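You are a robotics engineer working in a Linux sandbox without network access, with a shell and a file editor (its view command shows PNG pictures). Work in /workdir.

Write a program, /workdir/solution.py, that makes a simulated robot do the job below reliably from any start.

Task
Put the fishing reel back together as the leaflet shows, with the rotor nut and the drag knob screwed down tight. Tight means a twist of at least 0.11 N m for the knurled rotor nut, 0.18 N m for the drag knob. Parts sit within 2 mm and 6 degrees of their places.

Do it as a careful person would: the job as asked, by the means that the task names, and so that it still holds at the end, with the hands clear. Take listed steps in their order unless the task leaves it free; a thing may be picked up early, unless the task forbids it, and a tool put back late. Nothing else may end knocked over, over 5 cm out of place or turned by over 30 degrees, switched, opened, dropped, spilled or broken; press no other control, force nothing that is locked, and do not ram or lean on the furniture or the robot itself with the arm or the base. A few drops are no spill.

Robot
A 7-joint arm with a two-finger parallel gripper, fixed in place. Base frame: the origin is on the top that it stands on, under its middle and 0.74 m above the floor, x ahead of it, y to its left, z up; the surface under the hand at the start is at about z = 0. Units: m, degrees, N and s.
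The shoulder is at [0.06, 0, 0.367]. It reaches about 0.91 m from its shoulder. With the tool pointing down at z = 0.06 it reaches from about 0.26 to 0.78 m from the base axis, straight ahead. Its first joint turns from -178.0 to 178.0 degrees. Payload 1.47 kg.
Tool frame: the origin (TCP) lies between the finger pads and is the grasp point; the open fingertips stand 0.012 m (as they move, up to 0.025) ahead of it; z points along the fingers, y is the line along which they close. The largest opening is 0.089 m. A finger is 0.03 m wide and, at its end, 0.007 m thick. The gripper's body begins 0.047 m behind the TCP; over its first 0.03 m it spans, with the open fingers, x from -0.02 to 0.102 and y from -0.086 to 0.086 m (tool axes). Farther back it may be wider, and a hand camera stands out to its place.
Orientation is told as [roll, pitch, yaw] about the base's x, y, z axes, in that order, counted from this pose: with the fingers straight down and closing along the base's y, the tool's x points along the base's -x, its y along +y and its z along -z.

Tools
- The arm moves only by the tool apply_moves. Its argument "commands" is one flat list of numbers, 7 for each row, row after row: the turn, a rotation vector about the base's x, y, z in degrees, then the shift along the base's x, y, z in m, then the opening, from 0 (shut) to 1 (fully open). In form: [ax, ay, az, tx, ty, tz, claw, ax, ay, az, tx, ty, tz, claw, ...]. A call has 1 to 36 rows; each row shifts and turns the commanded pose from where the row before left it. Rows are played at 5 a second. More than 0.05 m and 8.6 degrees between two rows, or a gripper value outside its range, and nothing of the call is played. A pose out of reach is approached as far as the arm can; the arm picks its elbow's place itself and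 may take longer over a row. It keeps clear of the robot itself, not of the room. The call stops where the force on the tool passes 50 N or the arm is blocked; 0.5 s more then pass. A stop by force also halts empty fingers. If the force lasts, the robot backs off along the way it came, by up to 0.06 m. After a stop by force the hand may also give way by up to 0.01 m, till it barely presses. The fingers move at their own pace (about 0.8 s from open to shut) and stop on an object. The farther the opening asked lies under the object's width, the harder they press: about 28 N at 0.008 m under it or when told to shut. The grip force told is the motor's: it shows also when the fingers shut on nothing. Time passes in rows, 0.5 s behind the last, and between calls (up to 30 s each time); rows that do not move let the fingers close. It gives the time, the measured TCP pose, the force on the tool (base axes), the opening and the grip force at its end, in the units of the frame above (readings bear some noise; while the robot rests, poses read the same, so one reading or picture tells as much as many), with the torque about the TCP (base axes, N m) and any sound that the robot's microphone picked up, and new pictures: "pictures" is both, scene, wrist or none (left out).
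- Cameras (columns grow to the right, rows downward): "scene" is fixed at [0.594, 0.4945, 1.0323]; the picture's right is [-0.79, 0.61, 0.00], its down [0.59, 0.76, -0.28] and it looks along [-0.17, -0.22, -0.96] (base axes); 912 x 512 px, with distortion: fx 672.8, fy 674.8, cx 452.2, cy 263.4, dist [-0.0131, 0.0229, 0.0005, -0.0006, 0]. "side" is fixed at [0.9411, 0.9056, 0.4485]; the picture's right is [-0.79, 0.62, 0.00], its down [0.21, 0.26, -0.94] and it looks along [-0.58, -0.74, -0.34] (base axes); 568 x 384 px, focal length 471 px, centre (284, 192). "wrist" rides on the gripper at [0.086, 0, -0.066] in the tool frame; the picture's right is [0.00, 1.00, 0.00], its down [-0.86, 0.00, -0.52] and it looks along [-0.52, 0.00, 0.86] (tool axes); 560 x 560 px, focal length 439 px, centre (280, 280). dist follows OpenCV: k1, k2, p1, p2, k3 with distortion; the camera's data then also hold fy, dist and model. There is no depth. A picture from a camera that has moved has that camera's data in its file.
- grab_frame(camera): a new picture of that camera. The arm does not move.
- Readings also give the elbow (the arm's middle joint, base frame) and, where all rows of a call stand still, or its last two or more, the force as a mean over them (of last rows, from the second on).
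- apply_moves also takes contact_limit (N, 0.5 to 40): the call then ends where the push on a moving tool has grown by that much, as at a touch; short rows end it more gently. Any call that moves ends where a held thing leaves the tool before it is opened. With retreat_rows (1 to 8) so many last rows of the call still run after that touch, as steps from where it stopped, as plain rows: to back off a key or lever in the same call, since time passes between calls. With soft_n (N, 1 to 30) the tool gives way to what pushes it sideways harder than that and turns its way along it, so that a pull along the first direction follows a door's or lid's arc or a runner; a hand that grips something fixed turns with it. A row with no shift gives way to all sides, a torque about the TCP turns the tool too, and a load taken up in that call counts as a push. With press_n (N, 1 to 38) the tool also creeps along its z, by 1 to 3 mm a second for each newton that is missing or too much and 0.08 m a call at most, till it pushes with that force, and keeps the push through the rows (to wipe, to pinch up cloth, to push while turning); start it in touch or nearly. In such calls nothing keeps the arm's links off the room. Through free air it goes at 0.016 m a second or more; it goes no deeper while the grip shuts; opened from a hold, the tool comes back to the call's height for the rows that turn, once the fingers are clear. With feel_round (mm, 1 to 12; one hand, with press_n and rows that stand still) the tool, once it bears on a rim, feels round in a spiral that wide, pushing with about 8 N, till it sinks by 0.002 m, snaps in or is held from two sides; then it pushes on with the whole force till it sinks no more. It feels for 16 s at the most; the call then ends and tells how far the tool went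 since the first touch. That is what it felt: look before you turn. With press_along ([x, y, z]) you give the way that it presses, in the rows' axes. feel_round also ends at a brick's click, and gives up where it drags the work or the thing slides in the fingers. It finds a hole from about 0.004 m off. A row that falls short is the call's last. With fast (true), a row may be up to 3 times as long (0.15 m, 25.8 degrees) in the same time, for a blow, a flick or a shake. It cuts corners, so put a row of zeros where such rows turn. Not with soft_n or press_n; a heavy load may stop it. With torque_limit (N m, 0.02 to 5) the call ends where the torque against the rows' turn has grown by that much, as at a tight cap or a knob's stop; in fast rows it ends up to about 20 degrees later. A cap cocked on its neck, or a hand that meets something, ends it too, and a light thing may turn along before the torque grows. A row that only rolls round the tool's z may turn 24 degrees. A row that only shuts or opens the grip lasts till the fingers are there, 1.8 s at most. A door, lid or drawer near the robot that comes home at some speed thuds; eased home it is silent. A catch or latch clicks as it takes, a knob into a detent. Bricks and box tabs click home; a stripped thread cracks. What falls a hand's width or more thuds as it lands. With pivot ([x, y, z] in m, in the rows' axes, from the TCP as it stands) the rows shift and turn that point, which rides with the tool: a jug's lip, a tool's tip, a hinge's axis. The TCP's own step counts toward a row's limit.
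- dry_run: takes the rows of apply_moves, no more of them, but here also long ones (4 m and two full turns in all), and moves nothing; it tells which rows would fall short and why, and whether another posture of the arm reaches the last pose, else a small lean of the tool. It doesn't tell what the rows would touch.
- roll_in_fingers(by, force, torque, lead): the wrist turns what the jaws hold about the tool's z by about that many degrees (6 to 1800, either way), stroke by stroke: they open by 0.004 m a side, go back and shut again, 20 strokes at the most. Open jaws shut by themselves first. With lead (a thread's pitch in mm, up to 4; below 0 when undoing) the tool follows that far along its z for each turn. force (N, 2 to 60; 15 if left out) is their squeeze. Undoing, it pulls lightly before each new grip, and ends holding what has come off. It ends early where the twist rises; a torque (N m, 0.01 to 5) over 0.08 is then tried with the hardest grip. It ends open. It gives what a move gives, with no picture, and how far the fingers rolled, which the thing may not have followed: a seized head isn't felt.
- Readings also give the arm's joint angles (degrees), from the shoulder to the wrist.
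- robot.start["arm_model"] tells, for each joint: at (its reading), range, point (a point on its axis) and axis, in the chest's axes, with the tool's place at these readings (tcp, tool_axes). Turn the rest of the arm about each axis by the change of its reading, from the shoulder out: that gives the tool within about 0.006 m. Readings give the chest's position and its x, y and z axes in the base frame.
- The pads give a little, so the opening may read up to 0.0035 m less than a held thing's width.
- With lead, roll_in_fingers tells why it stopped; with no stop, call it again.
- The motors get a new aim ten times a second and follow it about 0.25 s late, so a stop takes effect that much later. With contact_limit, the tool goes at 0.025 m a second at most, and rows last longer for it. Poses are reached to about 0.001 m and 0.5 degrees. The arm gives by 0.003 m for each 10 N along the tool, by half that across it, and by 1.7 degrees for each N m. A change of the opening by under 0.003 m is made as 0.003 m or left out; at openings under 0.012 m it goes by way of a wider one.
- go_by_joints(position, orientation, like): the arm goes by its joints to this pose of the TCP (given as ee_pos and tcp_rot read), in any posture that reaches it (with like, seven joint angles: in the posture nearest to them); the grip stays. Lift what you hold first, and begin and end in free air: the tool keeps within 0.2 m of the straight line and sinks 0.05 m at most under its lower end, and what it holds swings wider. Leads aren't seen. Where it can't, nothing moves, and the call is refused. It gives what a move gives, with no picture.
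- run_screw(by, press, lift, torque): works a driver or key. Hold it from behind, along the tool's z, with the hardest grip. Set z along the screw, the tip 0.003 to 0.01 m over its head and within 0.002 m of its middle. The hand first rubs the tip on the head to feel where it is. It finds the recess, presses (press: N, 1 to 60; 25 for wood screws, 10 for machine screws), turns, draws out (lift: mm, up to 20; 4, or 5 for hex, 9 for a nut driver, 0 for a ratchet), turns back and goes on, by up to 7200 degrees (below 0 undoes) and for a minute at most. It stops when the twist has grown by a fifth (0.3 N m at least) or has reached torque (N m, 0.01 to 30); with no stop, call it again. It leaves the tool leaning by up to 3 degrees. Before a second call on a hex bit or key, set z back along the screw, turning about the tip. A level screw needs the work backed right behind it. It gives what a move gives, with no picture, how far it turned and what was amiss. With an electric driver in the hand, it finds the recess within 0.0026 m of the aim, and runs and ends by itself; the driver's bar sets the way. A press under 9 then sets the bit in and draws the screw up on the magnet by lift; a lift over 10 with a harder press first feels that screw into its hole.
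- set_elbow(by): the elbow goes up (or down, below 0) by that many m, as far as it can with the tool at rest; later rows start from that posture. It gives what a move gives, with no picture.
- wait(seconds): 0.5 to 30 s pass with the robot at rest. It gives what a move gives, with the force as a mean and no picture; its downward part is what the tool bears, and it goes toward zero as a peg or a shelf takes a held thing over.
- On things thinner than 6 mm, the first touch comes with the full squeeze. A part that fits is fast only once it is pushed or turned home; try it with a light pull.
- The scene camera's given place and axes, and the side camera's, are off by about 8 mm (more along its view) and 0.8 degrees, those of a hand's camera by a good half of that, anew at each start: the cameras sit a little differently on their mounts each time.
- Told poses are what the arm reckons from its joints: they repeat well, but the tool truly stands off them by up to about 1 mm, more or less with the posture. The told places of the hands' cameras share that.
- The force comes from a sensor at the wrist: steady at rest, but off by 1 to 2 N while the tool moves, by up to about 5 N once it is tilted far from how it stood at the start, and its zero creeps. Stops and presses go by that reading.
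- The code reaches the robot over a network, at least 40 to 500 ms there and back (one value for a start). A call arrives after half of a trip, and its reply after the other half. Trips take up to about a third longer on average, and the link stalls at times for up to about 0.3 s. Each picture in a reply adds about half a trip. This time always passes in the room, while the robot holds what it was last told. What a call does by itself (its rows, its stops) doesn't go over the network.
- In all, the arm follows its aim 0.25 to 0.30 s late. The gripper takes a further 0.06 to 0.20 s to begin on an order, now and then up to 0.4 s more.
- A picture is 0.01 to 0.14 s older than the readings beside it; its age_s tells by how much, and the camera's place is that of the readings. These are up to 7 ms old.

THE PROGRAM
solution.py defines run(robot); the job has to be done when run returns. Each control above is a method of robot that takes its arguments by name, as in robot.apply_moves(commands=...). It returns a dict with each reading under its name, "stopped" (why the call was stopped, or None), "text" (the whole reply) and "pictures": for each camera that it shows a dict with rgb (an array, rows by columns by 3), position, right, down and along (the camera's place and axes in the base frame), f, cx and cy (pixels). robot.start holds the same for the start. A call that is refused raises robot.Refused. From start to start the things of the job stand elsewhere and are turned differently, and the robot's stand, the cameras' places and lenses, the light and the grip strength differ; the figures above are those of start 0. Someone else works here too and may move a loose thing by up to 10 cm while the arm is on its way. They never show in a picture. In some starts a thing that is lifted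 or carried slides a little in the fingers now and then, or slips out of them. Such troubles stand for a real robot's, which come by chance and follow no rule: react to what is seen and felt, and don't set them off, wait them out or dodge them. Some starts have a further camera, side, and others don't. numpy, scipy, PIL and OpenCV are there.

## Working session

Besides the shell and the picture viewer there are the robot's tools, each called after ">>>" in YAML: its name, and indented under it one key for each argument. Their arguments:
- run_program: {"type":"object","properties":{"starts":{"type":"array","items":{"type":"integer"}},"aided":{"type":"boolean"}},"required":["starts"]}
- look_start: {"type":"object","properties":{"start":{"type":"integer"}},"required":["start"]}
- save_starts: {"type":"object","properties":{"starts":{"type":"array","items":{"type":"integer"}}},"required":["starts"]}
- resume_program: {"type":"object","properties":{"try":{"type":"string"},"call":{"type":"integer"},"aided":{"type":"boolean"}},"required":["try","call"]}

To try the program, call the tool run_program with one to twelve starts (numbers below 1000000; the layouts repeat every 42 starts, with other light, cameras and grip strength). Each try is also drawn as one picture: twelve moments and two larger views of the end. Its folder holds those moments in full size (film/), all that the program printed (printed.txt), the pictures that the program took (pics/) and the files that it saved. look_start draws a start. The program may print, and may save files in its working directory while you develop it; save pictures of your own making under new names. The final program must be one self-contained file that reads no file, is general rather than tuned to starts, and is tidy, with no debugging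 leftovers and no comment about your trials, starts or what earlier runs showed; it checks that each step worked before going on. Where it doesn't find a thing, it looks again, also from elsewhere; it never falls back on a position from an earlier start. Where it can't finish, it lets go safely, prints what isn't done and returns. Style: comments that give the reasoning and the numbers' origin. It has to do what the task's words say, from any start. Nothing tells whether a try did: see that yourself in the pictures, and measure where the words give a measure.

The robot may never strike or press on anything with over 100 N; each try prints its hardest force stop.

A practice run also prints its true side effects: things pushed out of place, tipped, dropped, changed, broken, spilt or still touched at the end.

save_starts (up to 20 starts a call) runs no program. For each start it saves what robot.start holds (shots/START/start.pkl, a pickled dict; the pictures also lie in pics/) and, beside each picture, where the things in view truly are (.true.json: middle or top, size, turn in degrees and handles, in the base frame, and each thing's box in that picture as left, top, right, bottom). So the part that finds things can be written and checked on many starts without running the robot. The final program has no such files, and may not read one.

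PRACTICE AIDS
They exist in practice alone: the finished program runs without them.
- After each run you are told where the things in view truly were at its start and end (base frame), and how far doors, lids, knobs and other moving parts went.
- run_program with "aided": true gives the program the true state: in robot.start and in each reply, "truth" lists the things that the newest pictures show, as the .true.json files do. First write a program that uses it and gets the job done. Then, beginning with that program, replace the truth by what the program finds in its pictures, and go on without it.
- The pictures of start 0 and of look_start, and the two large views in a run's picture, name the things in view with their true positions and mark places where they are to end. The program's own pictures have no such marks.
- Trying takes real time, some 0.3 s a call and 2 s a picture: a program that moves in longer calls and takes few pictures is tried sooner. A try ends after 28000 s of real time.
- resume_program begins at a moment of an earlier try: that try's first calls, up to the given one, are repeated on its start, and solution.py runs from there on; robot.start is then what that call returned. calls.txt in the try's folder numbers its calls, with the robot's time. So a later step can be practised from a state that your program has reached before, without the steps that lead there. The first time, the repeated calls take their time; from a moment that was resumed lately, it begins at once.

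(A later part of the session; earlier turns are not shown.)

View /workdir/runs/053_start236/film.png

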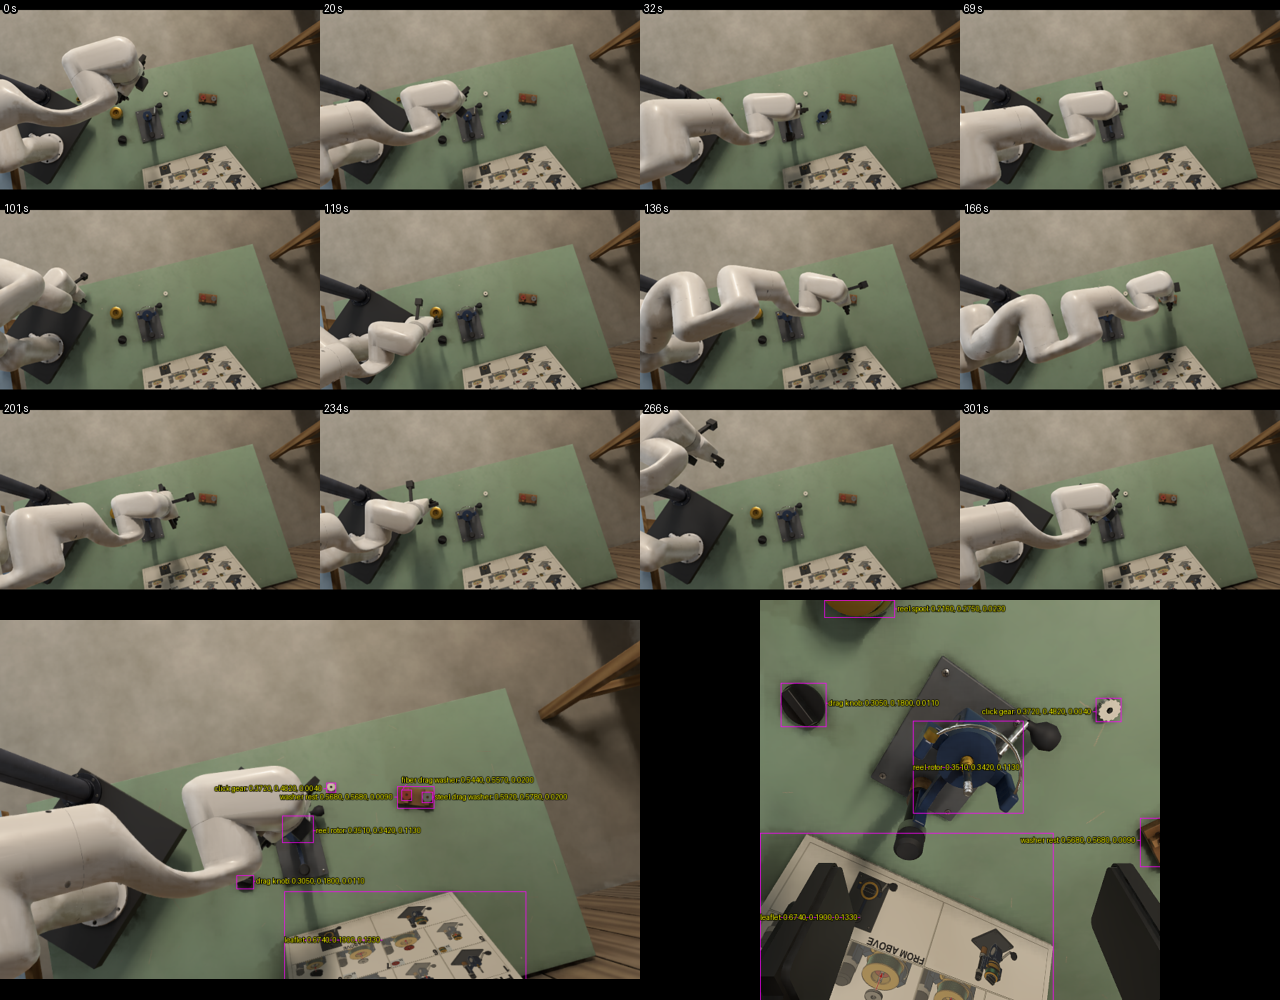

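```bash
cd /workdir && cat src/55_scout.py
```

```text
# ------------------------------------------------------------------ keeping track of the things

SURE = 0.65         # least merit of a thing seen in one picture
LIKELY = 0.55       # and of one seen from two sides


class Scout:
    """Looks at the bench and keeps places, the poses of the things on it, up to date."""

    def __init__(self, arm):
        self.arm, self.mount = arm, Pose()
        self.places = {STAND: Pose()}
        self.plan = Planner(arm, self.places)
        self.standing = [REST, SPOOL, ROTOR, KNOB, GEAR, NUT, FIBRE, STEEL]     # those taken to be loose and upright
        self.spots = []                                                         # bare places on the bench

    def look(self):
        arm = self.arm
        arm.play([arm.aim], pictures='wrist')
        view = View(arm.reading['pictures']['wrist'], self.mount, [(finger_screen(arm.width), arm.pose)])
        dev_view(self, view)  #DEV
        return view

    def go(self, goals, load=None):
        """Move through free air to the first of some poses to which there is a way. Gives that pose, or None."""
        crooked = (np.abs(self.arm.joints[[2, 4]]) > (35, 70)).any()
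        for goal in itertools.islice(goals, 4):
            # A part in the hand is taken high only if there is no way on from the present posture.
            path = self.plan.route(goal, load) if load or not crooked else None
            if path is None and crooked:
                self.straighten(load)
                path, crooked = self.plan.route(goal, load), False
            if path is not None:
                self.arm.must(self.arm.play(path))
                return goal
        return None

    def peer(self, tools):
        """A picture from the first of some poses to which there is a way; None if the arm doesn't get there."""
        try:
            return self.look() if self.go(tools) else None
        except Trouble:
            self.straighten()
            return None

    def straighten(self, load=None):
        """The arm picks its elbow's place itself, and that drifts. High over the bench,
        bring it back to the posture that the plans reckon with."""
        arm = self.arm
        for _ in range(3):
            high = arm.aim.at_height(0.32)
            stopped = arm.play(self.plan.route(self.plan.easier(high), load) or arm.line(arm.aim, high, 0.03))
            if not stopped or abs(arm.joints[6]) < 170:
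                break
            arm.move(arm.aim.turned(about_z(30 * np.sign(arm.joints[6])), (0, 0, 0)))      # off the last joint's end
        if abs(arm.joints[4]) > 90:
            high = self.plan.easier(high.turned(about_z(arm.joints[6] / 3), (0, 0, 0)))
            arm.move(high)
            arm.unflip()
        arm.swing(self.plan.easier(high))
        dev('straightened', arm.pose, np.round(arm.reading['joint angles']))  #DEV

    def bearings(self):
        """Headings at which to look for the reel: where the scene camera points, then where
        it seems to show the reel, then to both sides, though not so far as to come near the wall."""
        scene, foot = View(self.arm.robot.start['pictures']['scene']), self.arm.foot
        centre = scene.on_level(scene.c, 0)
        yield heading(centre - foot)
        yield from (heading(pose.p - foot) for score, pose in search(scene, REEL, centre, 0.5, []) if score > 0.5)
        yield from (heading(centre - foot) + side for side in (-20, 20))

    def survey(self):
        """Find the reel, true the hand camera up on it, and note what else those pictures show."""
        arm, best = self.arm, 0.0
        for ahead in self.bearings():
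            # Leaning by 30 degrees, the camera looks straight down on 0.6 m of the bench.
            arm.swing(tool_at(arm.foot + about_z(ahead) @ (0.45, 0, 0.4), ahead + 180, 30))
            view = self.look()
            for score, pose in search(view, REEL, view.on_level(view.c, 0), 0.35, [], most=8):
                if score > best:
                    best, reel, wide = score, pose, view
            dev('reel', best)  #DEV
            if best > 0.7:
                break
        if best < 0.5:
            raise Stuck('the reel is not to be seen')
        views = self.calibrate(reel)
        for view in [wide] + views:
            view.remount(self.mount)
        self.places[LEAFLET] = find_leaflet([wide] + views[:3], self.places[REEL])
        self.notice(views[:3] + [wide])
        for far, side in itertools.product((0.36, 0.42, 0.48, 0.54, 0.6), range(-90, 91, 6)):
            spot = arm.foot + about_z(side) @ (far, 0, 0)
            pixels = wide.project(spot + np.c_[square_grid(0.06, 7), np.zeros(49)])
            if wide.inside(pixels).all() and wide.tint('green', pixels[None]).mean() > 0.7 and self.in_the_open(spot):
                self.spots.append(spot)
        dev('spots', len(self.spots))  #DEV

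    def calibrate(self, reel):
        """The camera's told place is some 5 mm and half a degree off. Six pictures of the reel, from
        all round and from two distances, give that error and the shaft's place to about 0.2 mm."""
        arm, views, starts = self.arm, [], []
        for near, twist in ((0, 0), (0, -120), (0, 120), (1, 100), (1, 0), (1, -100)):
            tool = tool_at(reel.p + UP * (TIP + 0.025), arm.easy_yaw(reel.p) + twist)
            if not near:
                tool = tool.shifted(reel.out((-0.02, 0, 0.07)) - tool.out(LENS + 0.28 * SIGHT))
            arm.move(tool, 0.04)
            views.append(self.look())
            pose = best_match(views[-1], REEL, reel, [], 0.015, swing=8)[1]
            pose = snap(views[-1], REEL, pose, [], 7, np.arange(-4, 4.1))[1]
            starts.append(fit(views[-1:], REEL, pose, [], (5, 5, 4, 0.5, 0.5, 3))[0])
            reel = upright(np.mean([start.p for start in starts], 0) * (1, 1, 0), starts[0].yaw)
        play = (10, 10, 0.5, 0, 0, 5)
        fits = [fit(views, REEL, reel, [], play, starts=starts, mount=self.mount)]
        for by in (0, -4, -8, 4):
            # Shifted (mm) and tipped so that the plate stays put in the pictures, the camera may fit the shaft better.
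            reel, mount = fits[0][0], fits[0][2] @ Pose((0, by * MM, 0), turn([by * MM / 0.29, 0, 0]))
            for _ in range(2):
                reel, share, mount = fit(views, REEL, reel, [], play, mount=mount)
            fits.append((reel, share, mount))
        reel, share, self.mount = max(fits, key=lambda found: found[1])
        dev('calibrated', reel, share, self.mount)  #DEV
        if share < 0.6:
            raise Trouble('the reel does not look as expected')
        self.places[REEL] = reel
        return views

    def in_the_open(self, point):
        """Whether a point is before the arm, neither under its stand or the leaflet nor at the back of the bench."""
        local, out = self.places[LEAFLET].into(point), point - self.arm.foot
        covered = np.isfinite(first_hit([(STAND, self.places[STAND])], point + UP, -UP[None])[0][0])
        return (norm(out) < 0.95 and abs(heading(out)) < 115 and not covered
                and (local[0] > -0.015 if abs(local[1]) < 0.21 else self.places[REEL].into(point)[0] > -0.25))

    def shows(self, view, model, pose):
        """Whether a thing at this pose would be well in the picture."""
        middle = pose.out(model.middle)
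        points = middle + 0.6 * model.radius * CROSS
        far = np.linalg.norm(points - view.camera.p, axis=1)
        hidden = first_hit(self.plan.around(model, FIBRE, STEEL) + view.screens, view.camera.p,
                           (points - view.camera.p) / far[:, None])[0] < far - model.radius
        return view.inside(view.project(points), 8).all() and hidden.sum() <= 1

    def guesses(self, view, model, fallen=False):
        """Where a picture may show a missing thing, best first. A washer that
        hasn't fallen is sought on the rest alone, since a grey one is much like the gear."""
        centre, around = view.on_level(view.c, 0), self.plan.around(model)
        if fallen or model not in (FIBRE, STEEL):
            found = search(view, model, centre, min(0.7, 0.9 * norm(centre - view.camera.p)), around, 6, fallen)
        else:
            found = [match(view, model, self.places[REST] @ rib, around, 0.005) for rib in RIBS if REST in self.places]
        poses = []
        for score, pose in sorted(found, key=lambda m: -m[0]):
            middle = pose.out(model.middle)
            if (score > 0.3 and gap(around, middle + 0.4 * model.radius * CROSS) > 0 and self.in_the_open(middle)
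                    and all(norm(middle - other.out(model.middle)) > 0.015 for other in poses)):
                poses.append(pose)
        return poses[:3]

    def notice(self, views):
        """Measure the standing things that these pictures should show, forget those that have gone, and
        look for all that are missing."""
        for model in self.standing:
            pose, around = self.places.get(model), self.plan.around(model)
            found = [measure(view, model, pose, around, 0.012) for view in views
                     if pose is not None and self.shows(view, model, pose)]
            if pose is not None and not found:
                continue
            if max([sure for sure, _ in found], default=0) < SURE:
                self.places.pop(model, None)
                found = [measure(view, model, guess, around, 0.005)
                         for view in views for guess in self.guesses(view, model)]
            sure, pose = max(found, key=lambda m: m[0], default=(0.0, None))
            if sure >= SURE:
                self.places[model] = pose
            dev('notice', model.name, sure, pose)  #DEV

    def doubt(self, part):
        """From now on a part may lie any way up, and one picture no longer settles where."""
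        if part in self.standing:
            self.standing.remove(part)

    def examine(self, part, point):
        """Look at a point from two sides, and note how the part lies if it is there."""
        views, around = [], self.plan.around(part)
        for _ in range(2):
            # Lines of sight 30 degrees apart fix the height about as well as the place.
            tools = (tool for tool in self.plan.lookouts(point, 0.21)
                     if all(tool.R @ SIGHT @ view.camera.R[:, 2] < 0.87 for view in views))
            view = self.peer(tools)
            if view:
                views.append(view)
                found = search(view, part, point, 0.05, around, 2, fallen=True)
                if len(views) == 1 and (not found or found[0][0] < 0.3):
                    return
                if len(views) == 1:
                    point, guesses = found[0][1].out(part.middle), []
                guesses += [pose for _, pose in found[:4]]
        if views:
            sure, pose = max((locate(views, part, guess, around) for guess in guesses), key=lambda m: m[0])
            dev('examined', part.name, len(views), sure, pose, pose.out(part.middle) * 1000)  #DEV
            if sure >= (LIKELY if len(views) > 1 else SURE):
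                self.places[part] = pose.raised(max(0.0, -pose.out(part.corners)[:, 2].min()))
                self.doubt(part)

    def leads(self, part, near):
        """Where to look for a missing part, and from how far: near where it was last, where
        the scene camera suggests it, round the reel, and last all along the bench."""
        arm, reel = self.arm, self.places[REEL]
        yield from ((point, 0.32) for point in near)
        for turn_no in range(2):
            scene = View(arm.robot.grab_frame(camera='scene')['pictures']['scene'])
            if part in (FIBRE, STEEL) and REST not in self.places:
                yield from ((pose.p, 0.25) for pose in self.guesses(scene, REST))
            yield from ((pose.p, 0.25) for pose in self.guesses(scene, part, part not in self.standing or turn_no))
            if turn_no == 0:
                yield from ((reel.out(point), 0.32) for point in ((0, 0.1, 0), (0, -0.1, 0), (0.15, 0, 0)))
        along = [reel.out((x, y, 0)) for y in (0.3, -0.3, 0.55, -0.55) for x in (-0.1, 0.15)]
        yield from ((point, 0.36) for point in along if self.in_the_open(point))

    def hunt(self, part, near=()):
        """Find a missing part, however it lies."""
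        examined = []
        for point, far in self.leads(part, near):
            dev('hunt', part.name, point * 1000, far)  #DEV
            view = self.peer(self.plan.lookouts(point, far))
            if view is None:
                continue
            self.notice([view])
            for guess in () if part in self.places else self.guesses(view, part, fallen=True):
                middle = guess.out(part.middle)
                if part not in self.places and all(norm(middle - other) > 0.03 for other in examined):
                    examined.append(middle)
                    self.examine(part, middle)
            if part in self.places:
                return
        raise Stuck(f'the {part.name} is not to be seen')

    def height_on_shaft(self, view, part, expected, yaw):
        """Where on the shaft a picture shows a part: (merit, pose). In doubt, the expected height wins."""
        reel, around, found = self.places[REEL], self.plan.around(part), []
        turns = np.arange(-90, 90, 4) if part is KNOB else np.arange(-16, 17, 2) if part.period else (0,)
        for z in np.arange(expected, TIP + 3 * MM, 4 * MM):
            pose = upright(reel.p + UP * z, yaw)
            pose = upright(pose.p, snap(view, part, pose, around, 2, turns)[1].yaw)
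            pose, share, _ = fit([view], part, pose, around, (0.3, 0.3, 1.5, 0, 0, 4 * bool(part.period)))
            found.append((merit([view], part, pose, around, share) - 0.05 * (z > expected), pose))
        sure, pose = max(found, key=lambda m: m[0])
        dev('on shaft', part.name, np.round([m for m, _ in found[:5]], 2), evidence(view, part, pose, around), sure, pose)  #DEV
        return sure + 0.2 * evidence(view, part, pose, around), pose

    def on_shaft(self, part, expected, yaw):
        """A part's pose on the shaft, or None if it isn't there. Whatever is not as
        expected is looked at again from other sides before it is believed."""
        found = []
        tools = self.plan.lookouts(self.places[REEL].p + UP * (expected + part.corners[:, 2].max()), 0.19)
        while len(found) < 3 and (not found or self.go(itertools.islice(tools, 1, None))):
            found.append(self.height_on_shaft(self.look(), part, expected, yaw))
            if found[-1][0] >= LIKELY and abs(found[-1][1].p[2] - expected) < 2 * MM:
                return found[-1][1]
        sure, pose = max(found, key=lambda m: m[0])
        return pose if sure >= LIKELY else None
```

```bash
cd /workdir && grep -n -e LOOK -e hunt -e TROUBLE -e grasp runs/053_start236/log.txt | sed -n 1,30p | cut -c1-190; ls runs/053_start236/pics | head -40; cat src/50_plan.py
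```

```text
2:   4.2 LOOK 0 <312.6 372.6 400.1 y-124.0 lean 29.9> [54 -26 1 142 1 35 -1]
4:   7.5 LOOK 1 <413.5 355.0 243.5 y-132.4 lean 0.2> [47 11 -2 118 1 51 -3]
5:  12.6 LOOK 2 <390.2 258.2 244.1 y-252.0 lean 0.1> [46 -3 -8 135 -0 48 110]
6:  20.8 LOOK 3 <310.1 329.2 243.7 y-11.6 lean 0.1> [56 -4 -3 136 -0 48 -115]
7:  23.3 LOOK 4 <355.7 334.6 179.4 y-31.3 lean 0.3> [53 9 -4 133 1 38 -101]
8:  27.9 LOOK 5 <357.1 335.0 179.7 y-131.4 lean 0.2> [59 10 -11 132 3 38 -3]
9:  32.5 LOOK 6 <357.9 334.1 179.3 y-231.4 lean 0.2> [72 10 -23 133 6 38 95]
22:  53.2 LOOK 7 <502.4 422.6 146.9 y-192.9 lean 0.3> [55 40 -14 91 12 50 50]
27:  70.4 LOOK 8 <356.6 334.2 217.4 y-45.3 lean 0.3> [34 5 14 131 -1 44 -85]
30:  82.1 LOOK 9 <356.4 334.9 189.5 y-45.9 lean 3.7> [35 8 15 132 -9 40 -78]
36:  94.0 LOOK 10 <13.9 257.2 138.5 y-89.8 lean 7.9> [96 -11 4 164 4 35 6]
40: 102.3 !!! TROUBLE the fingers missed the rotor nut <14.8 242.0 29.3 y-89.8 lean 8.0> 0.0088
42: 105.9 hunt rotor nut [13.95 238.6 1.578e-14] 0.32
43: 112.7 LOOK 11 <11.3 235.8 222.3 y40.9 lean 19.8> [115 -30 -26 160 3 59 -130]
45: 119.1 LOOK 12 <212.4 227.3 143.0 y-60.5 lean 20.1> [84 -21 -42 173 19 18 -93]
46: 119.1 hunt rotor nut [157.2 274.5 10.35] 0.25
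49: 129.3 LOOK 13 <163.8 267.0 164.1 y-49.3 lean 19.8> [75 -20 -15 170 32 26 -99]
51: 129.3 hunt rotor nut [527.8 532.3 10.35] 0.25
52: 137.3 LOOK 14 <520.9 524.9 164.0 y-131.4 lean 20.1> [71 47 -28 88 35 32 -21]
57: 141.4 LOOK 15 <571.8 577.6 143.0 y-131.4 lean 20.1> [63 65 -28 58 34 43 -15]
58: 149.3 LOOK 16 <538.6 556.9 127.6 y38.4 lean 19.9> [51 54 -1 76 -6 31 -164]
60: 158.6 LOOK 17 <527.4 557.9 142.7 y-129.7 lean 20.1> [70 55 -28 78 37 35 -21]
61: 166.5 LOOK 18 <542.4 556.6 127.2 y38.2 lean 20.1> [50 55 -0 75 -7 31 -163]
63: 175.9 LOOK 19 <586.6 547.4 143.4 y-133.6 lean 19.8> [64 63 -30 64 37 41 -18]
64: 182.2 LOOK 20 <497.0 554.3 127.5 y-12.5 lean 20.1> [69 58 -20 69 -3 48 -106]
66: 182.2 hunt rotor nut [285.7 264.5 -0.09977] 0.32
67: 190.0 LOOK 21 <287.8 267.8 222.7 y-130.6 lean 19.9> [88 -31 -47 164 -50 26 35]
70: 190.0 hunt rotor nut [428.2 404.8 -0.09977] 0.32
74: 201.7 LOOK 22 <430.8 407.1 222.4 y-132.2 lean 20.1> [48 13 -0 128 1 20 -1]
76: 206.9 LOOK 23 <534.5 518.7 135.0 y-132.7 lean 20.0> [48 47 -0 88 0 25 -0]
000_scene.json
000_scene.png
000_side.json
000_side.png
000_wrist.json
000_wrist.png
002_wrist.json
002_wrist.png
005_wrist.json
005_wrist.png
008_wrist.json
008_wrist.png
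011_wrist.json
011_wrist.png
013_wrist.json
013_wrist.png
016_wrist.json
016_wrist.png
018_wrist.json
018_wrist.png
022_wrist.json
022_wrist.png
030_wrist.json
030_wrist.png
036_wrist.json
036_wrist.png
041_wrist.json
041_wrist.png
050_wrist.json
050_wrist.png
053_wrist.json
053_wrist.png
054_scene.json
054_scene.png
059_wrist.json
059_wrist.png
062_wrist.json
062_wrist.png
064_wrist.json
064_wrist.png


# ------------------------------------------------------------------ planning

HOVER = 0.11        # this far back from a grasp, the thing is in the middle of the picture, 0.2 m from the lens
ROOM = 1.5 * MM     # least gap between the hand and other things: three times the arm's scatter
POISED = 6 * MM     # the fingertips stop this far over a part before they feel for it
LEANS = range(-40, 73, 8)   # beyond these the camera, or the box on the hand's back, comes down to the bench
OFFSETS = (0, 5, -5, 8, -8, 11, -11)    # places of a part across the 30 mm wide pads, mm
FLIP = turn([np.pi, 0, 0])


def hand_gaps(things, origins, axes, opening):
    """The hand's least gap to things, for each of many poses."""
    centres, radii = hand_balls(opening)
    return gaps(things, centres @ np.swapaxes(axes, -1, -2) + np.asarray(origins)[..., None, :], radii).min(-1)


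def tried(tool, failed):
    """Whether a tool pose is much like one of those that have failed."""
    return any(norm(tool.p - other.p) < 0.02 and norm(rotvec_of(tool.R @ other.R.T)) < 0.4 for other in failed)


class Grasp:
    """A planned hold on a part at pose. way leads back out from it. With feel, the fingertips
    go down until they touch what the part lies on. A direct grasp can take it on to the shaft."""

    def __init__(self, part, pose, grip, tool, feel):
        self.part, self.pose, self.grip, self.tool, self.feel = part, pose, grip, tool, feel
        self.held = tool.inverse() @ pose
        self.opening, self.way, self.direct = FULL, UP, True

    def follow(self, seen):
        """Move with the part to where a closer look has shown it."""
        spin = about_z(wrap(seen.yaw - self.pose.yaw) if self.grip.yaws else 0.0)
        self.tool = Pose(seen.p + spin @ (self.tool.p - self.pose.p), spin @ self.tool.R)
        self.pose, self.held, self.way = seen, self.tool.inverse() @ seen, spin @ self.way


class Planner:
    """Chooses grasps and ways among the things whose poses are in places."""

    def __init__(self, arm, places):
        self.arm, self.places = arm, places

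    def around(self, *but):
        return [(model, pose) for model, pose in self.places.items() if model not in but]

    def obstacles(self, *but):
        return self.around(*but) + ON_BENCH + [(WALL, self.places[LEAFLET]), (BACK, self.places[REEL])]

    def passable(self, tool, opening, things, way=np.zeros(3), room=ROOM, spare=4):
        """Whether the arm reaches a pose and can go on by way from there, keeping room from things."""
        steps = np.linspace(0, 1, int(norm(way) / 0.008) + 2)[:, None] * way
        if hand_gaps(things, tool.p + steps, tool.R, opening).min() < room:
            return False
        postures = (self.arm.posture(tool.shifted(step), spare) for step in steps[[0, -1]])
        return all(joints is not None and gap(things, *self.arm.link_balls(joints)) > room for joints in postures)

    def shapes(self, part, pose):
        """The ways to take a part between the pads: (cost, pose, grip, tool's origin, tool's axes, feel).
        Leaning lengthens the reach; holding the part off the pads' middle gets them past a
        neighbour, or their corner off the bench."""
        for rank, grip in enumerate(GRIPS[part]):
            tip, point = fingertip(grip.width), pose.out(UP * grip.level)
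            holds = [(abs(lean) + abs(offset) + 3 * (grip.bites[0] - bite) / MM, lean, offset, bite, False)
                     for lean in LEANS for offset in OFFSETS for bite in grip.bites
                     if abs(offset) + bite / MM * abs(np.sin(np.radians(lean))) < 12.5]
            if grip.level < 2 * MM and pose.tilt < 8:
                # A washer on a flat top needs all the depth there is; no corner may stand more than 0.7 mm lower.
                holds += [(30 + abs(lean) + abs(offset), lean, offset, -0.7 * MM - abs(lean) * 0.08 * MM, True)
                          for lean, offset in [(0, offset) for offset in OFFSETS] + [(8, -11), (-8, 11)]]
            for yaw in grip.yaws or range(0, 360, 15):
                closing = pose.R @ about_z(yaw)[:, 1]
                roll = np.degrees(np.arcsin(np.clip(closing[2], -1, 1)))
                if abs(roll) > 35:
                    continue
                level = about_z(heading(closing) - 90) @ turn([np.radians(roll), 0, 0])
                axes = {lean: level @ about_y(lean) @ DOWN for lean in LEANS}
                extra = 25 * rank + 1.5 * abs(roll) + abs(wrap(heading(closing) - 90 - self.arm.easy_yaw(point))) / 30
                for cost, lean, offset, bite, feel in holds:
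                    yield cost + extra, pose, grip, point - axes[lean] @ (offset * MM, 0, tip - bite), axes[lean], feel

    def grasps(self, part):
        """The grasps at which the hand has room, open and shut: (cost, grasp), cheapest first."""
        pose, things = self.places[part], self.around(part)
        poses = [pose, pose.turned(pose.R @ FLIP @ pose.R.T, part.middle)] if part in TWO_SIDED else [pose]
        shapes = [shape for lying in poses if lying.tilt < 125 or part not in TWO_SIDED
                  for shape in self.shapes(part, lying) if self.arm.in_reach(shape[3], shape[4])]
        shapes.sort(key=lambda shape: shape[0])
        middle, queue, order = pose.out(part.middle), [], itertools.count()
        for first in range(0, len(shapes), 300):
            for grip in GRIPS[part]:
                batch = [shape for shape in shapes[first:first + 300] if shape[2] is grip]
                if not batch:
                    continue
                costs, lyings, _, origins, axes, feels = map(np.array, zip(*batch))
                sights = origins + axes @ (LENS - HOVER * UP) - middle
                far = np.linalg.norm(sights, axis=1)
                costs = costs + 15 * (first_hit(things, middle, sights / far[:, None])[0] < far)
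                shut = hand_gaps(things + ON_BENCH, origins, axes, grip.width)
                for slack, extra in ((grip.slack, 0), (2.5 * MM, 6)):
                    opening = min(FULL, grip.width + 2 * slack)
                    room = hand_gaps(things, origins, axes, opening)
                    past = hand_gaps([(part, pose)] + ON_BENCH, origins, axes, opening)
                    for i in np.flatnonzero(np.minimum.reduce([room, shut, past]) >= ROOM):
                        grasp = Grasp(part, lyings[i], grip, Pose(origins[i], axes[i]), feels[i])
                        grasp.opening = opening
                        heapq.heappush(queue, (costs[i] + extra + 4 * max(0.0, 4 - room[i] / MM), next(order), grasp))
            while queue and (first + 300 >= len(shapes) or queue[0][0] <= shapes[first + 300][0]):
                yield heapq.heappop(queue)[::2]

    def find_way(self, grasp):
        """Whether hand and part can get out, along the fingers or else straight up; sets the grasp's way."""
        things, corners = self.obstacles(grasp.part), grasp.pose.out(grasp.part.corners)
        touching = min(0.0, gap(things, corners)) - MM
        for way in (-grasp.tool.R[:, 2], UP):
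            if (gap(things, corners + np.arange(0, HOVER, 0.005)[:, None, None] * way) > touching
                    and self.passable(grasp.tool, grasp.opening, self.obstacles(), HOVER * way, MM)):
                grasp.way = way
                return True
        return False

    def grasp(self, part, failed=()):
        """The best direct grasp, or else the one that can lay the part down flattest, or None.
        Grasps much like the tool poses in failed are passed over."""
        fits, others = {}, []
        for cost, grasp in self.grasps(part):
            if tried(grasp.tool, failed):
                continue
            held = grasp.held
            kind = (grasp.grip, *(held.p / MM).round(), *held.R[:, 0 if part is ROTOR else 2].round(2))
            if kind not in fits and part is not REST:
                fits[kind] = self.release(part, grasp.grip, held), self.laid_down(part, grasp.grip, held)[:1]
            direct, laid = fits.get(kind, (True, []))
            if direct and self.find_way(grasp):
                return grasp
            others += [(cost / 4 + more, grasp) for more, pose in laid
                       if not direct and pose.tilt < max(20, grasp.pose.tilt - 45)]
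        for _, grasp in sorted(others, key=lambda other: other[0]):
            if self.find_way(grasp):
                grasp.direct = False
                return grasp
        return None

    def release(self, part, grip, held, room=ROOM):
        """The pose, on the shaft, at which to let go of a part that lies in the hand as held: on its
        landing, or as near to it as the fingers can follow. None if they can't get it on the shaft."""
        seat, reel, things = SEATS[part], self.places[REEL], self.obstacles(part)
        opening, best = min(FULL, grip.width + 2 * LET_GO), (np.inf, None)
        yaws = (0,) if part is ROTOR else range(0, 360, 15)
        goals = [upright(reel.p + UP * seat.engaged, reel.yaw + yaw) for yaw in yaws]
        tools = [goal @ held.inverse() for goal in goals]
        if tools[0].tilt < 120:
            return None
        rooms = hand_gaps(things, [tool.p for tool in tools], np.array([tool.R for tool in tools]), opening)
        depths = np.arange(0, seat.engaged - seat.landing + 1e-6, 0.5 * MM)
        for i in sorted(np.flatnonzero(rooms >= room), key=lambda i: abs(self.arm.twist(tools[i]))):
            on_the_way = hand_gaps(things, tools[i].p - depths[:, None] * UP, tools[i].R, opening)
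            depth = depths[np.minimum.accumulate(on_the_way) >= room][-1]
            cost = (depths[-1] - depth) / MM + abs(self.arm.twist(tools[i])) / 40
            rise = UP * (TIP + 0.035 - seat.engaged + depth)
            if cost < best[0] and self.passable(tools[i].raised(-depth), opening, things, rise, room):
                best = (cost, goals[i].raised(-depth))
            if best[0] <= abs(self.arm.twist(tools[i])) / 40:
                break
        return best[1]

    @staticmethod
    def laid_down(part, grip, held):
        """The ways to lay a held part on the bench so that it falls upright or stays as it is, the fingers leaving
        it 8 mm over the bench at most: (cost, its pose over the origin for a tool with yaw 0), the flattest first."""
        options = []
        for lean in LEANS:
            tool = tool_at((0, 0, 0), 0, lean)
            pose = tool @ held
            lowest = pose.out(part.corners)[:, 2].min()
            centres, radii = hand_balls(grip.width)
            drop = max(0.0, lowest + ROOM - (tool.out(centres)[:, 2] - radii).min())
            settles = pose.tilt < RIGHTING[part] or any(abs(pose.tilt - tilt) < 4.5 for tilt, _ in LYING[part])
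            if drop <= 8 * MM and settles:
                laid = pose.shifted(UP * (drop - lowest) - pose.out(part.middle) * (1, 1, 0))
                options.append((pose.tilt + 2 * drop / MM, laid))
        return sorted(options, key=lambda option: option[0])

    def lay_down(self, part, grip, held, spots):
        """Tool poses that lay a held part on a free one of spots: near ones first, but well away from
        the bench's front edge, which lies on the reel's side away from the rod stub."""
        things, reel = self.obstacles(part), self.places[REEL]
        spots = [spot for spot in spots if gap(self.around(part), spot[None], 0.06) > 0]
        spots.sort(key=lambda spot: norm(spot - self.arm.aim.p) + 3 * max(0.0, reel.into(spot)[0] + 0.03))
        for (_, laid), spot in itertools.product(self.laid_down(part, grip, held)[:4], spots):
            for twist in (0, 45, -45, 90, -90, 170):
                tool = upright(spot, self.arm.easy_yaw(spot) + twist) @ laid @ held.inverse()
                if (hand_gaps(self.around(part), tool.p, tool.R, FULL) > 0.012
                        and self.passable(tool, grip.width, things, UP * HOVER, MM)):
                    yield tool
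                    break

    def presses(self, part):
        """Where the shut fingertips have room to press on a part: (a point on its top, the tool's poses there)."""
        pose, things = self.places[part], self.obstacles(part)
        middle = pose.out(part.middle)
        # Leaning, they bear with their lower corners.
        tools = [tool_at((0, 0, 0), self.arm.easy_yaw(middle) + twist, lean)
                 @ Pose((np.sign(lean) * 0.015, 0, -fingertip(0)))
                 for lean in sorted(LEANS, key=abs) for twist in sorted(range(-165, 166, 15), key=abs)]
        origins, axes = np.array([tool.p for tool in tools]), np.array([tool.R for tool in tools])
        for eye in middle + np.c_[square_grid(0.8 * part.radius, 7), np.ones(49)]:
            depth = first_hit([(part, pose)], eye, -UP[None])[0][0]
            if np.isfinite(depth):
                top = eye - UP * depth
                room = np.minimum(hand_gaps(things, origins + top, axes, 0.0),
                                  hand_gaps([(part, pose)], origins + top + POISED * UP, axes, 0.0))
                roomy = [tools[i].shifted(top) for i in np.flatnonzero(room >= ROOM)]
                yield top, [tool for tool in roomy if self.arm.in_reach(tool.p, tool.R)]

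    def drags(self, part):
        """The ways to draw a part that can't be grasped into the open, under the shut fingertips:
        (the tool's pose on it, where the tool comes from, the shift, the way out), the most useful first."""
        pose, things, presses = self.places[part], self.obstacles(part), list(self.presses(part))
        middle, corners = pose.out(part.middle), pose.out(part.corners)
        floor, touching = corners[:, 2].min(), min(0.0, gap(things, corners)) - MM

        def awkward(shift):
            there = Pose(middle + shift)
            room = gap(self.around(part), there.p + np.outer((0, 0.05), UP), 0.06)
            return 0.7 * norm(self.easier(there).p - there.p) - room

        reachable = functools.cache(lambda tool: self.arm.posture(tool) is not None)
        for shift in sorted((far * about_z(by)[0] for by in range(0, 360, 20) for far in (0.06, 0.03)), key=awkward):
            if gap(things, corners + np.linspace(0, 1, 13)[:, None, None] * shift) < touching:
                continue
            # Pressed behind its middle by about its height times the friction, it doesn't tip.
            behind = -0.4 * shift / norm(shift)
            presses.sort(key=lambda press: norm((press[0] - middle - behind * (press[0][2] - floor))[:2]))
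            for tool in itertools.islice((tool for _, tools in presses for tool in tools if reachable(tool)), 300):
                ways = (HOVER * UP, -HOVER * tool.R[:, 2], shift) if self.passable(tool, 0.0, things, shift) else ()
                ways_in = [way for way in ways if self.passable(tool.raised(POISED), 0.0, self.obstacles(), way)]
                ways_out = [way for way in ways[:2] if self.passable(tool.shifted(shift), 0.0, things, way)]
                if ways_in and ways_out:
                    yield tool, ways_in[0], shift, ways_out[0]

    def lookouts(self, point, far):
        """Tool poses from which the hand camera sees a point from so far, with nothing between the fingers."""
        things = self.obstacles()
        for lean, twist in itertools.product((20, 0, 40, -20), (0, 60, -60, 120, -120, 170)):
            tool = tool_at((0, 0, 0), self.arm.easy_yaw(point) + twist, lean)
            tool = tool.shifted(point - tool.out(LENS + far * SIGHT))
            sight = (point - tool.out(LENS)) / far
            if (first_hit(things, tool.out(LENS), sight[None])[0][0] > far - 0.012
                    and all(self.passable(tool, opening, things, room=0.015, spare=10) for opening in (FULL, 0.02))):
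                yield tool

    def easier(self, tool):
        """The nearest pose that points straight down, well within the arm's reach."""
        out = (tool.p - self.arm.foot) * (1, 1, 0)
        return tool_at(tool.p + out * (np.clip(norm(out), 0.36, 0.6) / norm(out) - 1), yaw_of(tool))

    def route(self, goal, load=None):
        """Poses from the present one to goal over the things on the way, or None. load is (model, its
        pose in the tool's frame) for a thing in the hand, which is kept low for as long as it can be."""
        arm, start, step = self.arm, self.arm.aim, 0.02 if load else 0.035
        openings = [arm.width] if load else np.linspace(arm.width, arm.opening, 3)      # the fingers move on the way
        centres, radii = map(np.concatenate, zip(*map(hand_balls, openings)))
        things = self.obstacles()
        if load:
            things, corners = self.obstacles(load[0]), load[1].out(load[0].corners)
            centres, radii = np.vstack([centres, corners]), np.r_[radii, np.zeros(len(corners))]
        margin = min([0.015] + [gap(things, end.out(centres), radii) - MM for end in (start, goal)])

        def lowest(tool, floor):
            z = 0.45
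            while z > floor:
                spare = gap(things, tool.at_height(z).out(centres), radii) - margin
                if spare < MM:
                    return z
                z -= min(spare, 0.025)
            return floor

        detour = [start, self.easier(start), self.easier(goal), goal]
        best = (-0.02, None)        # the balls that stand for the forearm are bigger than it by about that much
        for corners, floor in itertools.product(([start, goal], detour), (0, 0.2, 0.3)):
            track = [start] + [t for a, b in zip(corners, corners[1:]) for t in arm.line(a, b, 0.6 * step, 7, arc=True)]
            need = np.array([lowest(t, max(floor, min(start.p[2], goal.p[2]) if load else t.p[2])) for t in track])
            need[[0, -1]] = np.maximum(need[[0, -1]], (start.p[2], goal.p[2]))
            need = np.minimum(np.maximum.accumulate(need), np.maximum.accumulate(need[::-1])[::-1])     # no dips
            apart = np.abs(np.subtract.outer(range(len(need)), range(len(need))))
            track = [t.at_height(z) for t, z in zip(track, (need - 0.8 * step * apart).max(1))]         # no steps
            path = arm.line(start, track[0], step) + track[1:] + arm.line(track[-1], goal, step)
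            joints, room = arm.joints, 0.0
            for tool in path:
                joints = arm.solve(tool, joints, 1, 0) if gap(things, tool.out(centres), radii) >= margin - MM else None
                if joints is None or abs(joints[4]) > 100:
                    break
                room = min(room, gap(things, *arm.link_balls(joints)))
            else:
                if room == 0:
                    return path
                best = max(best, (room, path), key=lambda option: option[0])
        return best[1]
```

```bash
cd /workdir && python3 - <<'E'
from PIL import Image
d='runs/053_start236/pics/'
ims=[Image.open(d+n) for n in ('041_wrist.png','050_wrist.png','053_wrist.png')]
W=Image.new('RGB',(560*3,560))
for i,m in enumerate(ims): W.paste(m,(560*i,0))
W.save('dev/m.png')
E
cat dev/t6b.py; cat dev/lib.py; cat src/20_things.py | grep -n -A12 "^STAND"
```

```text
exec(open('/workdir/dev/t6.py').read().split("if __name__")[0])
def route(a,pl,goal,*x):
    path=pl.route(goal,*x)
    track(a,path or []); 
    if path is None: a.reading['joint angles']=a.posture(goal,0)
    a.aim=goal; return path
def track(a,path):
    j=a.joints
    for t in path:
        k=a.solve(t,j,1,-1)
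        if k is None: print('TRACK LOST',j.round()); break
        j=k; a.aim=t
    a.reading['joint angles']=j
# whole job offline: grasp, lift, route
for s in (map(int,sys.argv[1:])):
    a,P,pl=layout(s); o=f'{s}:'; t0=time.time(); a.reading=dict(a.reading); a.aim=tool_at(P[REEL].p+UP*.2,a.easy_yaw(P[REEL].p))
    for m in SEATS:
        if m is ROTOR or (np.abs(a.joints[[2,4]])>(35,70)).any(): a.aim=pl.easier(a.aim).at_height(.32); a.reading['joint angles']=a.posture(a.aim)
        g=pl.grasp(m); r=norm((P[m].p-a.foot)[:2]); bad=''
        if g is None or not g.direct:
            o+=f' {m.name[:7]}!!(r={r:.2f})'
            if m in (FIBRE,STEEL):
                gr=pl.grasp(REST); o+=' REST:'+(descr.__call__(pl,gr) if 0 else f'l{lean_of(gr.tool)}' if gr else 'None'); sh=0.035*about_z(heading(a.foot-P[REST].p))[:,0]
                for t in (REST,FIBRE,STEEL):
                    if P[t].p[2]<.05: P[t]=P[t].shifted(sh)
                g=pl.grasp(m)
        if g:
            a.opening=a.reading['gripper_width']=g.opening
            if route(a,pl,g.tool.shifted(HOVER*g.way)) is None: bad+=' NOROUTE1'
            body=g.pose.out(m.corners)
            for far in np.arange(0.015,HOVER+MM,0.005):
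                if (body+far*g.way)[:,2].min()>CLEAR and gap(pl.around(m),body+far*g.way)>0.012: break
            track(a,a.line(a.aim,g.tool,.01)); track(a,a.line(a.aim,g.tool.shifted(far*g.way),.01)); a.opening=a.reading['gripper_width']=g.grip.width
            rel=pl.release(m,g.grip,g.held); goal=rel.at_height(TIP+.018)@g.held.inverse()
            if route(a,pl,goal,(m,g.held)) is None: bad+=' NOROUTE2'
            a.aim=goal; j=a.posture(g.tool)
            if bad or abs(lean_of(g.tool))>24 or g.grip is not GRIPS[m][0] or abs(j[4])>30: o+=f' {m.name[-5:]}(r={r:.2f} {descr(pl,g)} j5={j[4]:.0f} end {a.joints[[2,4]].round()}{bad})'
        P[m]=P[REEL].raised(SEATS[m].home)
    o+=' foot %.2f'%P[LEAFLET].into(a.foot)[0] if P[LEAFLET].into(a.foot)[0]<-.03 else ''
    print(o,f'{time.time()-t0:.0f}s',flush=True)
import glob,json,pickle,sys,os,time
for _f in sorted(glob.glob('/workdir/src/*.py')): exec(compile(open(_f).read(),_f,'exec'))
np.set_printoptions(precision=4,suppress=True,linewidth=170)
def pic(f):
    j=json.load(open(f[:-4]+'.json')); j['rgb']=cv2.imread(f)[:,:,::-1].copy(); return j
def start(s): return pickle.load(open(f'/workdir/shots/{s}/start.pkl','rb'))
def sheet(ims,nc,f='/workdir/dev/m.png'):
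    H=max(i.shape[0] for i in ims); W=max(i.shape[1] for i in ims)
    ims=[cv2.copyMakeBorder(np.ascontiguousarray(i),0,H-i.shape[0],0,W-i.shape[1],0) for i in ims]
    while len(ims)%nc: ims.append(ims[0]*0)
    cv2.imwrite(f,np.vstack([np.hstack(ims[i:i+nc]) for i in range(0,len(ims),nc)]))
NAMES={'reel rotor':ROTOR,'click gear':GEAR,'reel spool':SPOOL,'fiber drag washer':FIBRE,'steel drag washer':STEEL,'knurled rotor nut':NUT,'drag knob':KNOB,'washer rest':REST,'leaflet':LEAFLET}
def true_pose(t):
    m=NAMES[t['name']]; c=np.array(t['centre'],float); c[2]=t['foot_top_z'][0]; y=t['yaw']
    if m is ROTOR: y-=90; c-=about_z(y)[:,0]*0.007
    if m is LEAFLET: y-=90; c+=about_z(y)[:,0]*0.0965
    return m,upright(c,y)
def truth(s):
    t={}
    for ss in (s%42, s%42+42):
      for c in ('scene','wrist','side'):
        try:
            for x in json.load(open(f'/workdir/shots/{ss}/pics/000_{c}.true.json'))['things']:
                if x['name'] in NAMES: m,p=true_pose(x); t.setdefault(m,p)
        except FileNotFoundError as e: pass
    if FIBRE in t and STEEL in t and REST not in t:
        t[REST]=upright((t[FIBRE].p+t[STEEL].p)*[.5,.5,0],t[FIBRE].yaw)
    return t
def draw(im,v,m,p,col=(255,0,255),z=1,o=(0,0)):
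    for s in m.solids:
        import copy
        s=copy.copy(s)
        if isinstance(s,Rod): P=np.linspace(s.a,s.a+s.span,5)
        else: s.sharp='tbh' if getattr(s,'bore',1) else 'tb'; P=s.edges(p.into(v.camera.p))[0]
        for u in (v.project(p.out(P))-o)*z:
            if np.abs(u).max()<5000: cv2.circle(im,tuple((u*16).astype(int)),8,col,-1,cv2.LINE_AA,4)
def bgr(v,g=1.0): return np.ascontiguousarray((255*(v.rgb/255)**g).astype(np.uint8)[:,:,::-1])
_s=start(0); _v=View(_s['pictures']['wrist']); CAM_IN_TOOL=tool_at(_s['ee_pos'],0).inverse()@_v.told
def wview(f,mount=Pose(),w=FULL):
    v=View(pic(f),mount); v.tool=v.told@CAM_IN_TOOL.inverse(); v.screens=[(finger_screen(w),v.tool)]; v.name=f; return v
def over(v,m,p,around=[],size=None,z=2,g=0.7):
    P,uv,n=outline(v,m,p,around); im=bgr(v,g)
    if size is None: o=np.zeros(2); S=v.size
    else: o=(v.project(p.out(m.middle))-size).round(); S=np.array([2*size]*2)
    im=cv2.warpAffine(im,np.array([[z,0,-o[0]*z],[0,z,-o[1]*z]],float),tuple(int(x*z) for x in S),flags=cv2.INTER_CUBIC)
    for u in (uv-o)*z: cv2.circle(im,tuple((u*16).astype(int)),14,(255,0,255),-1,cv2.LINE_AA,4)
    return im
def fm(m): return f'{(m.p*1000).round(2)} {np.degrees(rotvec_of(m.R)).round(2)}'
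MODELS={m.name:m for m in (STAND,REEL,LEAFLET,REST,*SEATS)}
def runviews(d):
    d=d if d.startswith('/') else '/workdir/runs/'+d
    V=pickle.load(open(d+'/views.pkl','rb')); fs=sorted(glob.glob(d+'/pics/*_wrist.json')); out=[]
    pos=np.array([json.load(open(f))['position'] for f in fs]); k=1
    for x in V:
        c=[i for i in range(k,len(fs)) if norm(pos[i]-x['told'][0])<3e-4]
        k=c[0]+1; out.append(dict(x,file=fs[c[0]][:-5]+'.png'))
    return out
def load(x):
    v=View(pic(x['file']),Pose(*x['mount']),[(finger_screen(x['width']),Pose(*x['tool']))]); v.tool=Pose(*x['tool']); v.width=x['width']
    v.places={MODELS[k]:Pose(*p) for k,p in x['places'].items()}; v.truth=x.get('truth'); v.t=x['t']; return v
def events(d,key):
    """(view index, line) of log lines holding key"""
    out=[]; i=-1
    for l in open(f'/workdir/runs/{d}/log.txt'):
        w=l.split()
        if len(w)>2 and w[1]=='LOOK': i=int(w[2])
        if key in l: out.append((i,l.rstrip()))
    return out
69:STAND = Model('stand', 'black', (0, 0, 100), 700, 0, [
70-    Block((-165, 140), (-140, 220), (66, 104), 'black'), Tube(240, 0, 66, ''), Tube(70, 104, 700, '', at=(-110, 170))])
71-
72-
73-# Besides upright, a fallen part can lie on these faces of its hull: (tilt, heading of the
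74-# side that is down). A washer may lean on something. TWO_SIDED parts go on either way up.
75-LYING = {ROTOR: [(180, 0), (119, 180), (68, 0), (92, 160), (92, -160), (125, 45), (125, -45), (90, 90), (90, -90)],
76-         NUT: [(90, 0)], GEAR: [(90, 0)], SPOOL: [(90, 0), (180, 0)], KNOB: [(144, 90), (180, 0), (100, 0)],
77-         FIBRE: [(22, 0), (90, 0)], STEEL: [(22, 0), (90, 0)]}
78-TWO_SIDED = (NUT, GEAR, FIBRE, STEEL)
79-# Let go with less tilt than this, a part falls upright: some 10 degrees short of where its middle is over its edge.
80-RIGHTING = {ROTOR: 55, NUT: 50, GEAR: 55, SPOOL: 35, FIBRE: 70, STEEL: 70, KNOB: 70}
81-# The flat tops that it can lie on: bench, plate, washer rest, its ribs, mounted rotor, mounted spool.
```

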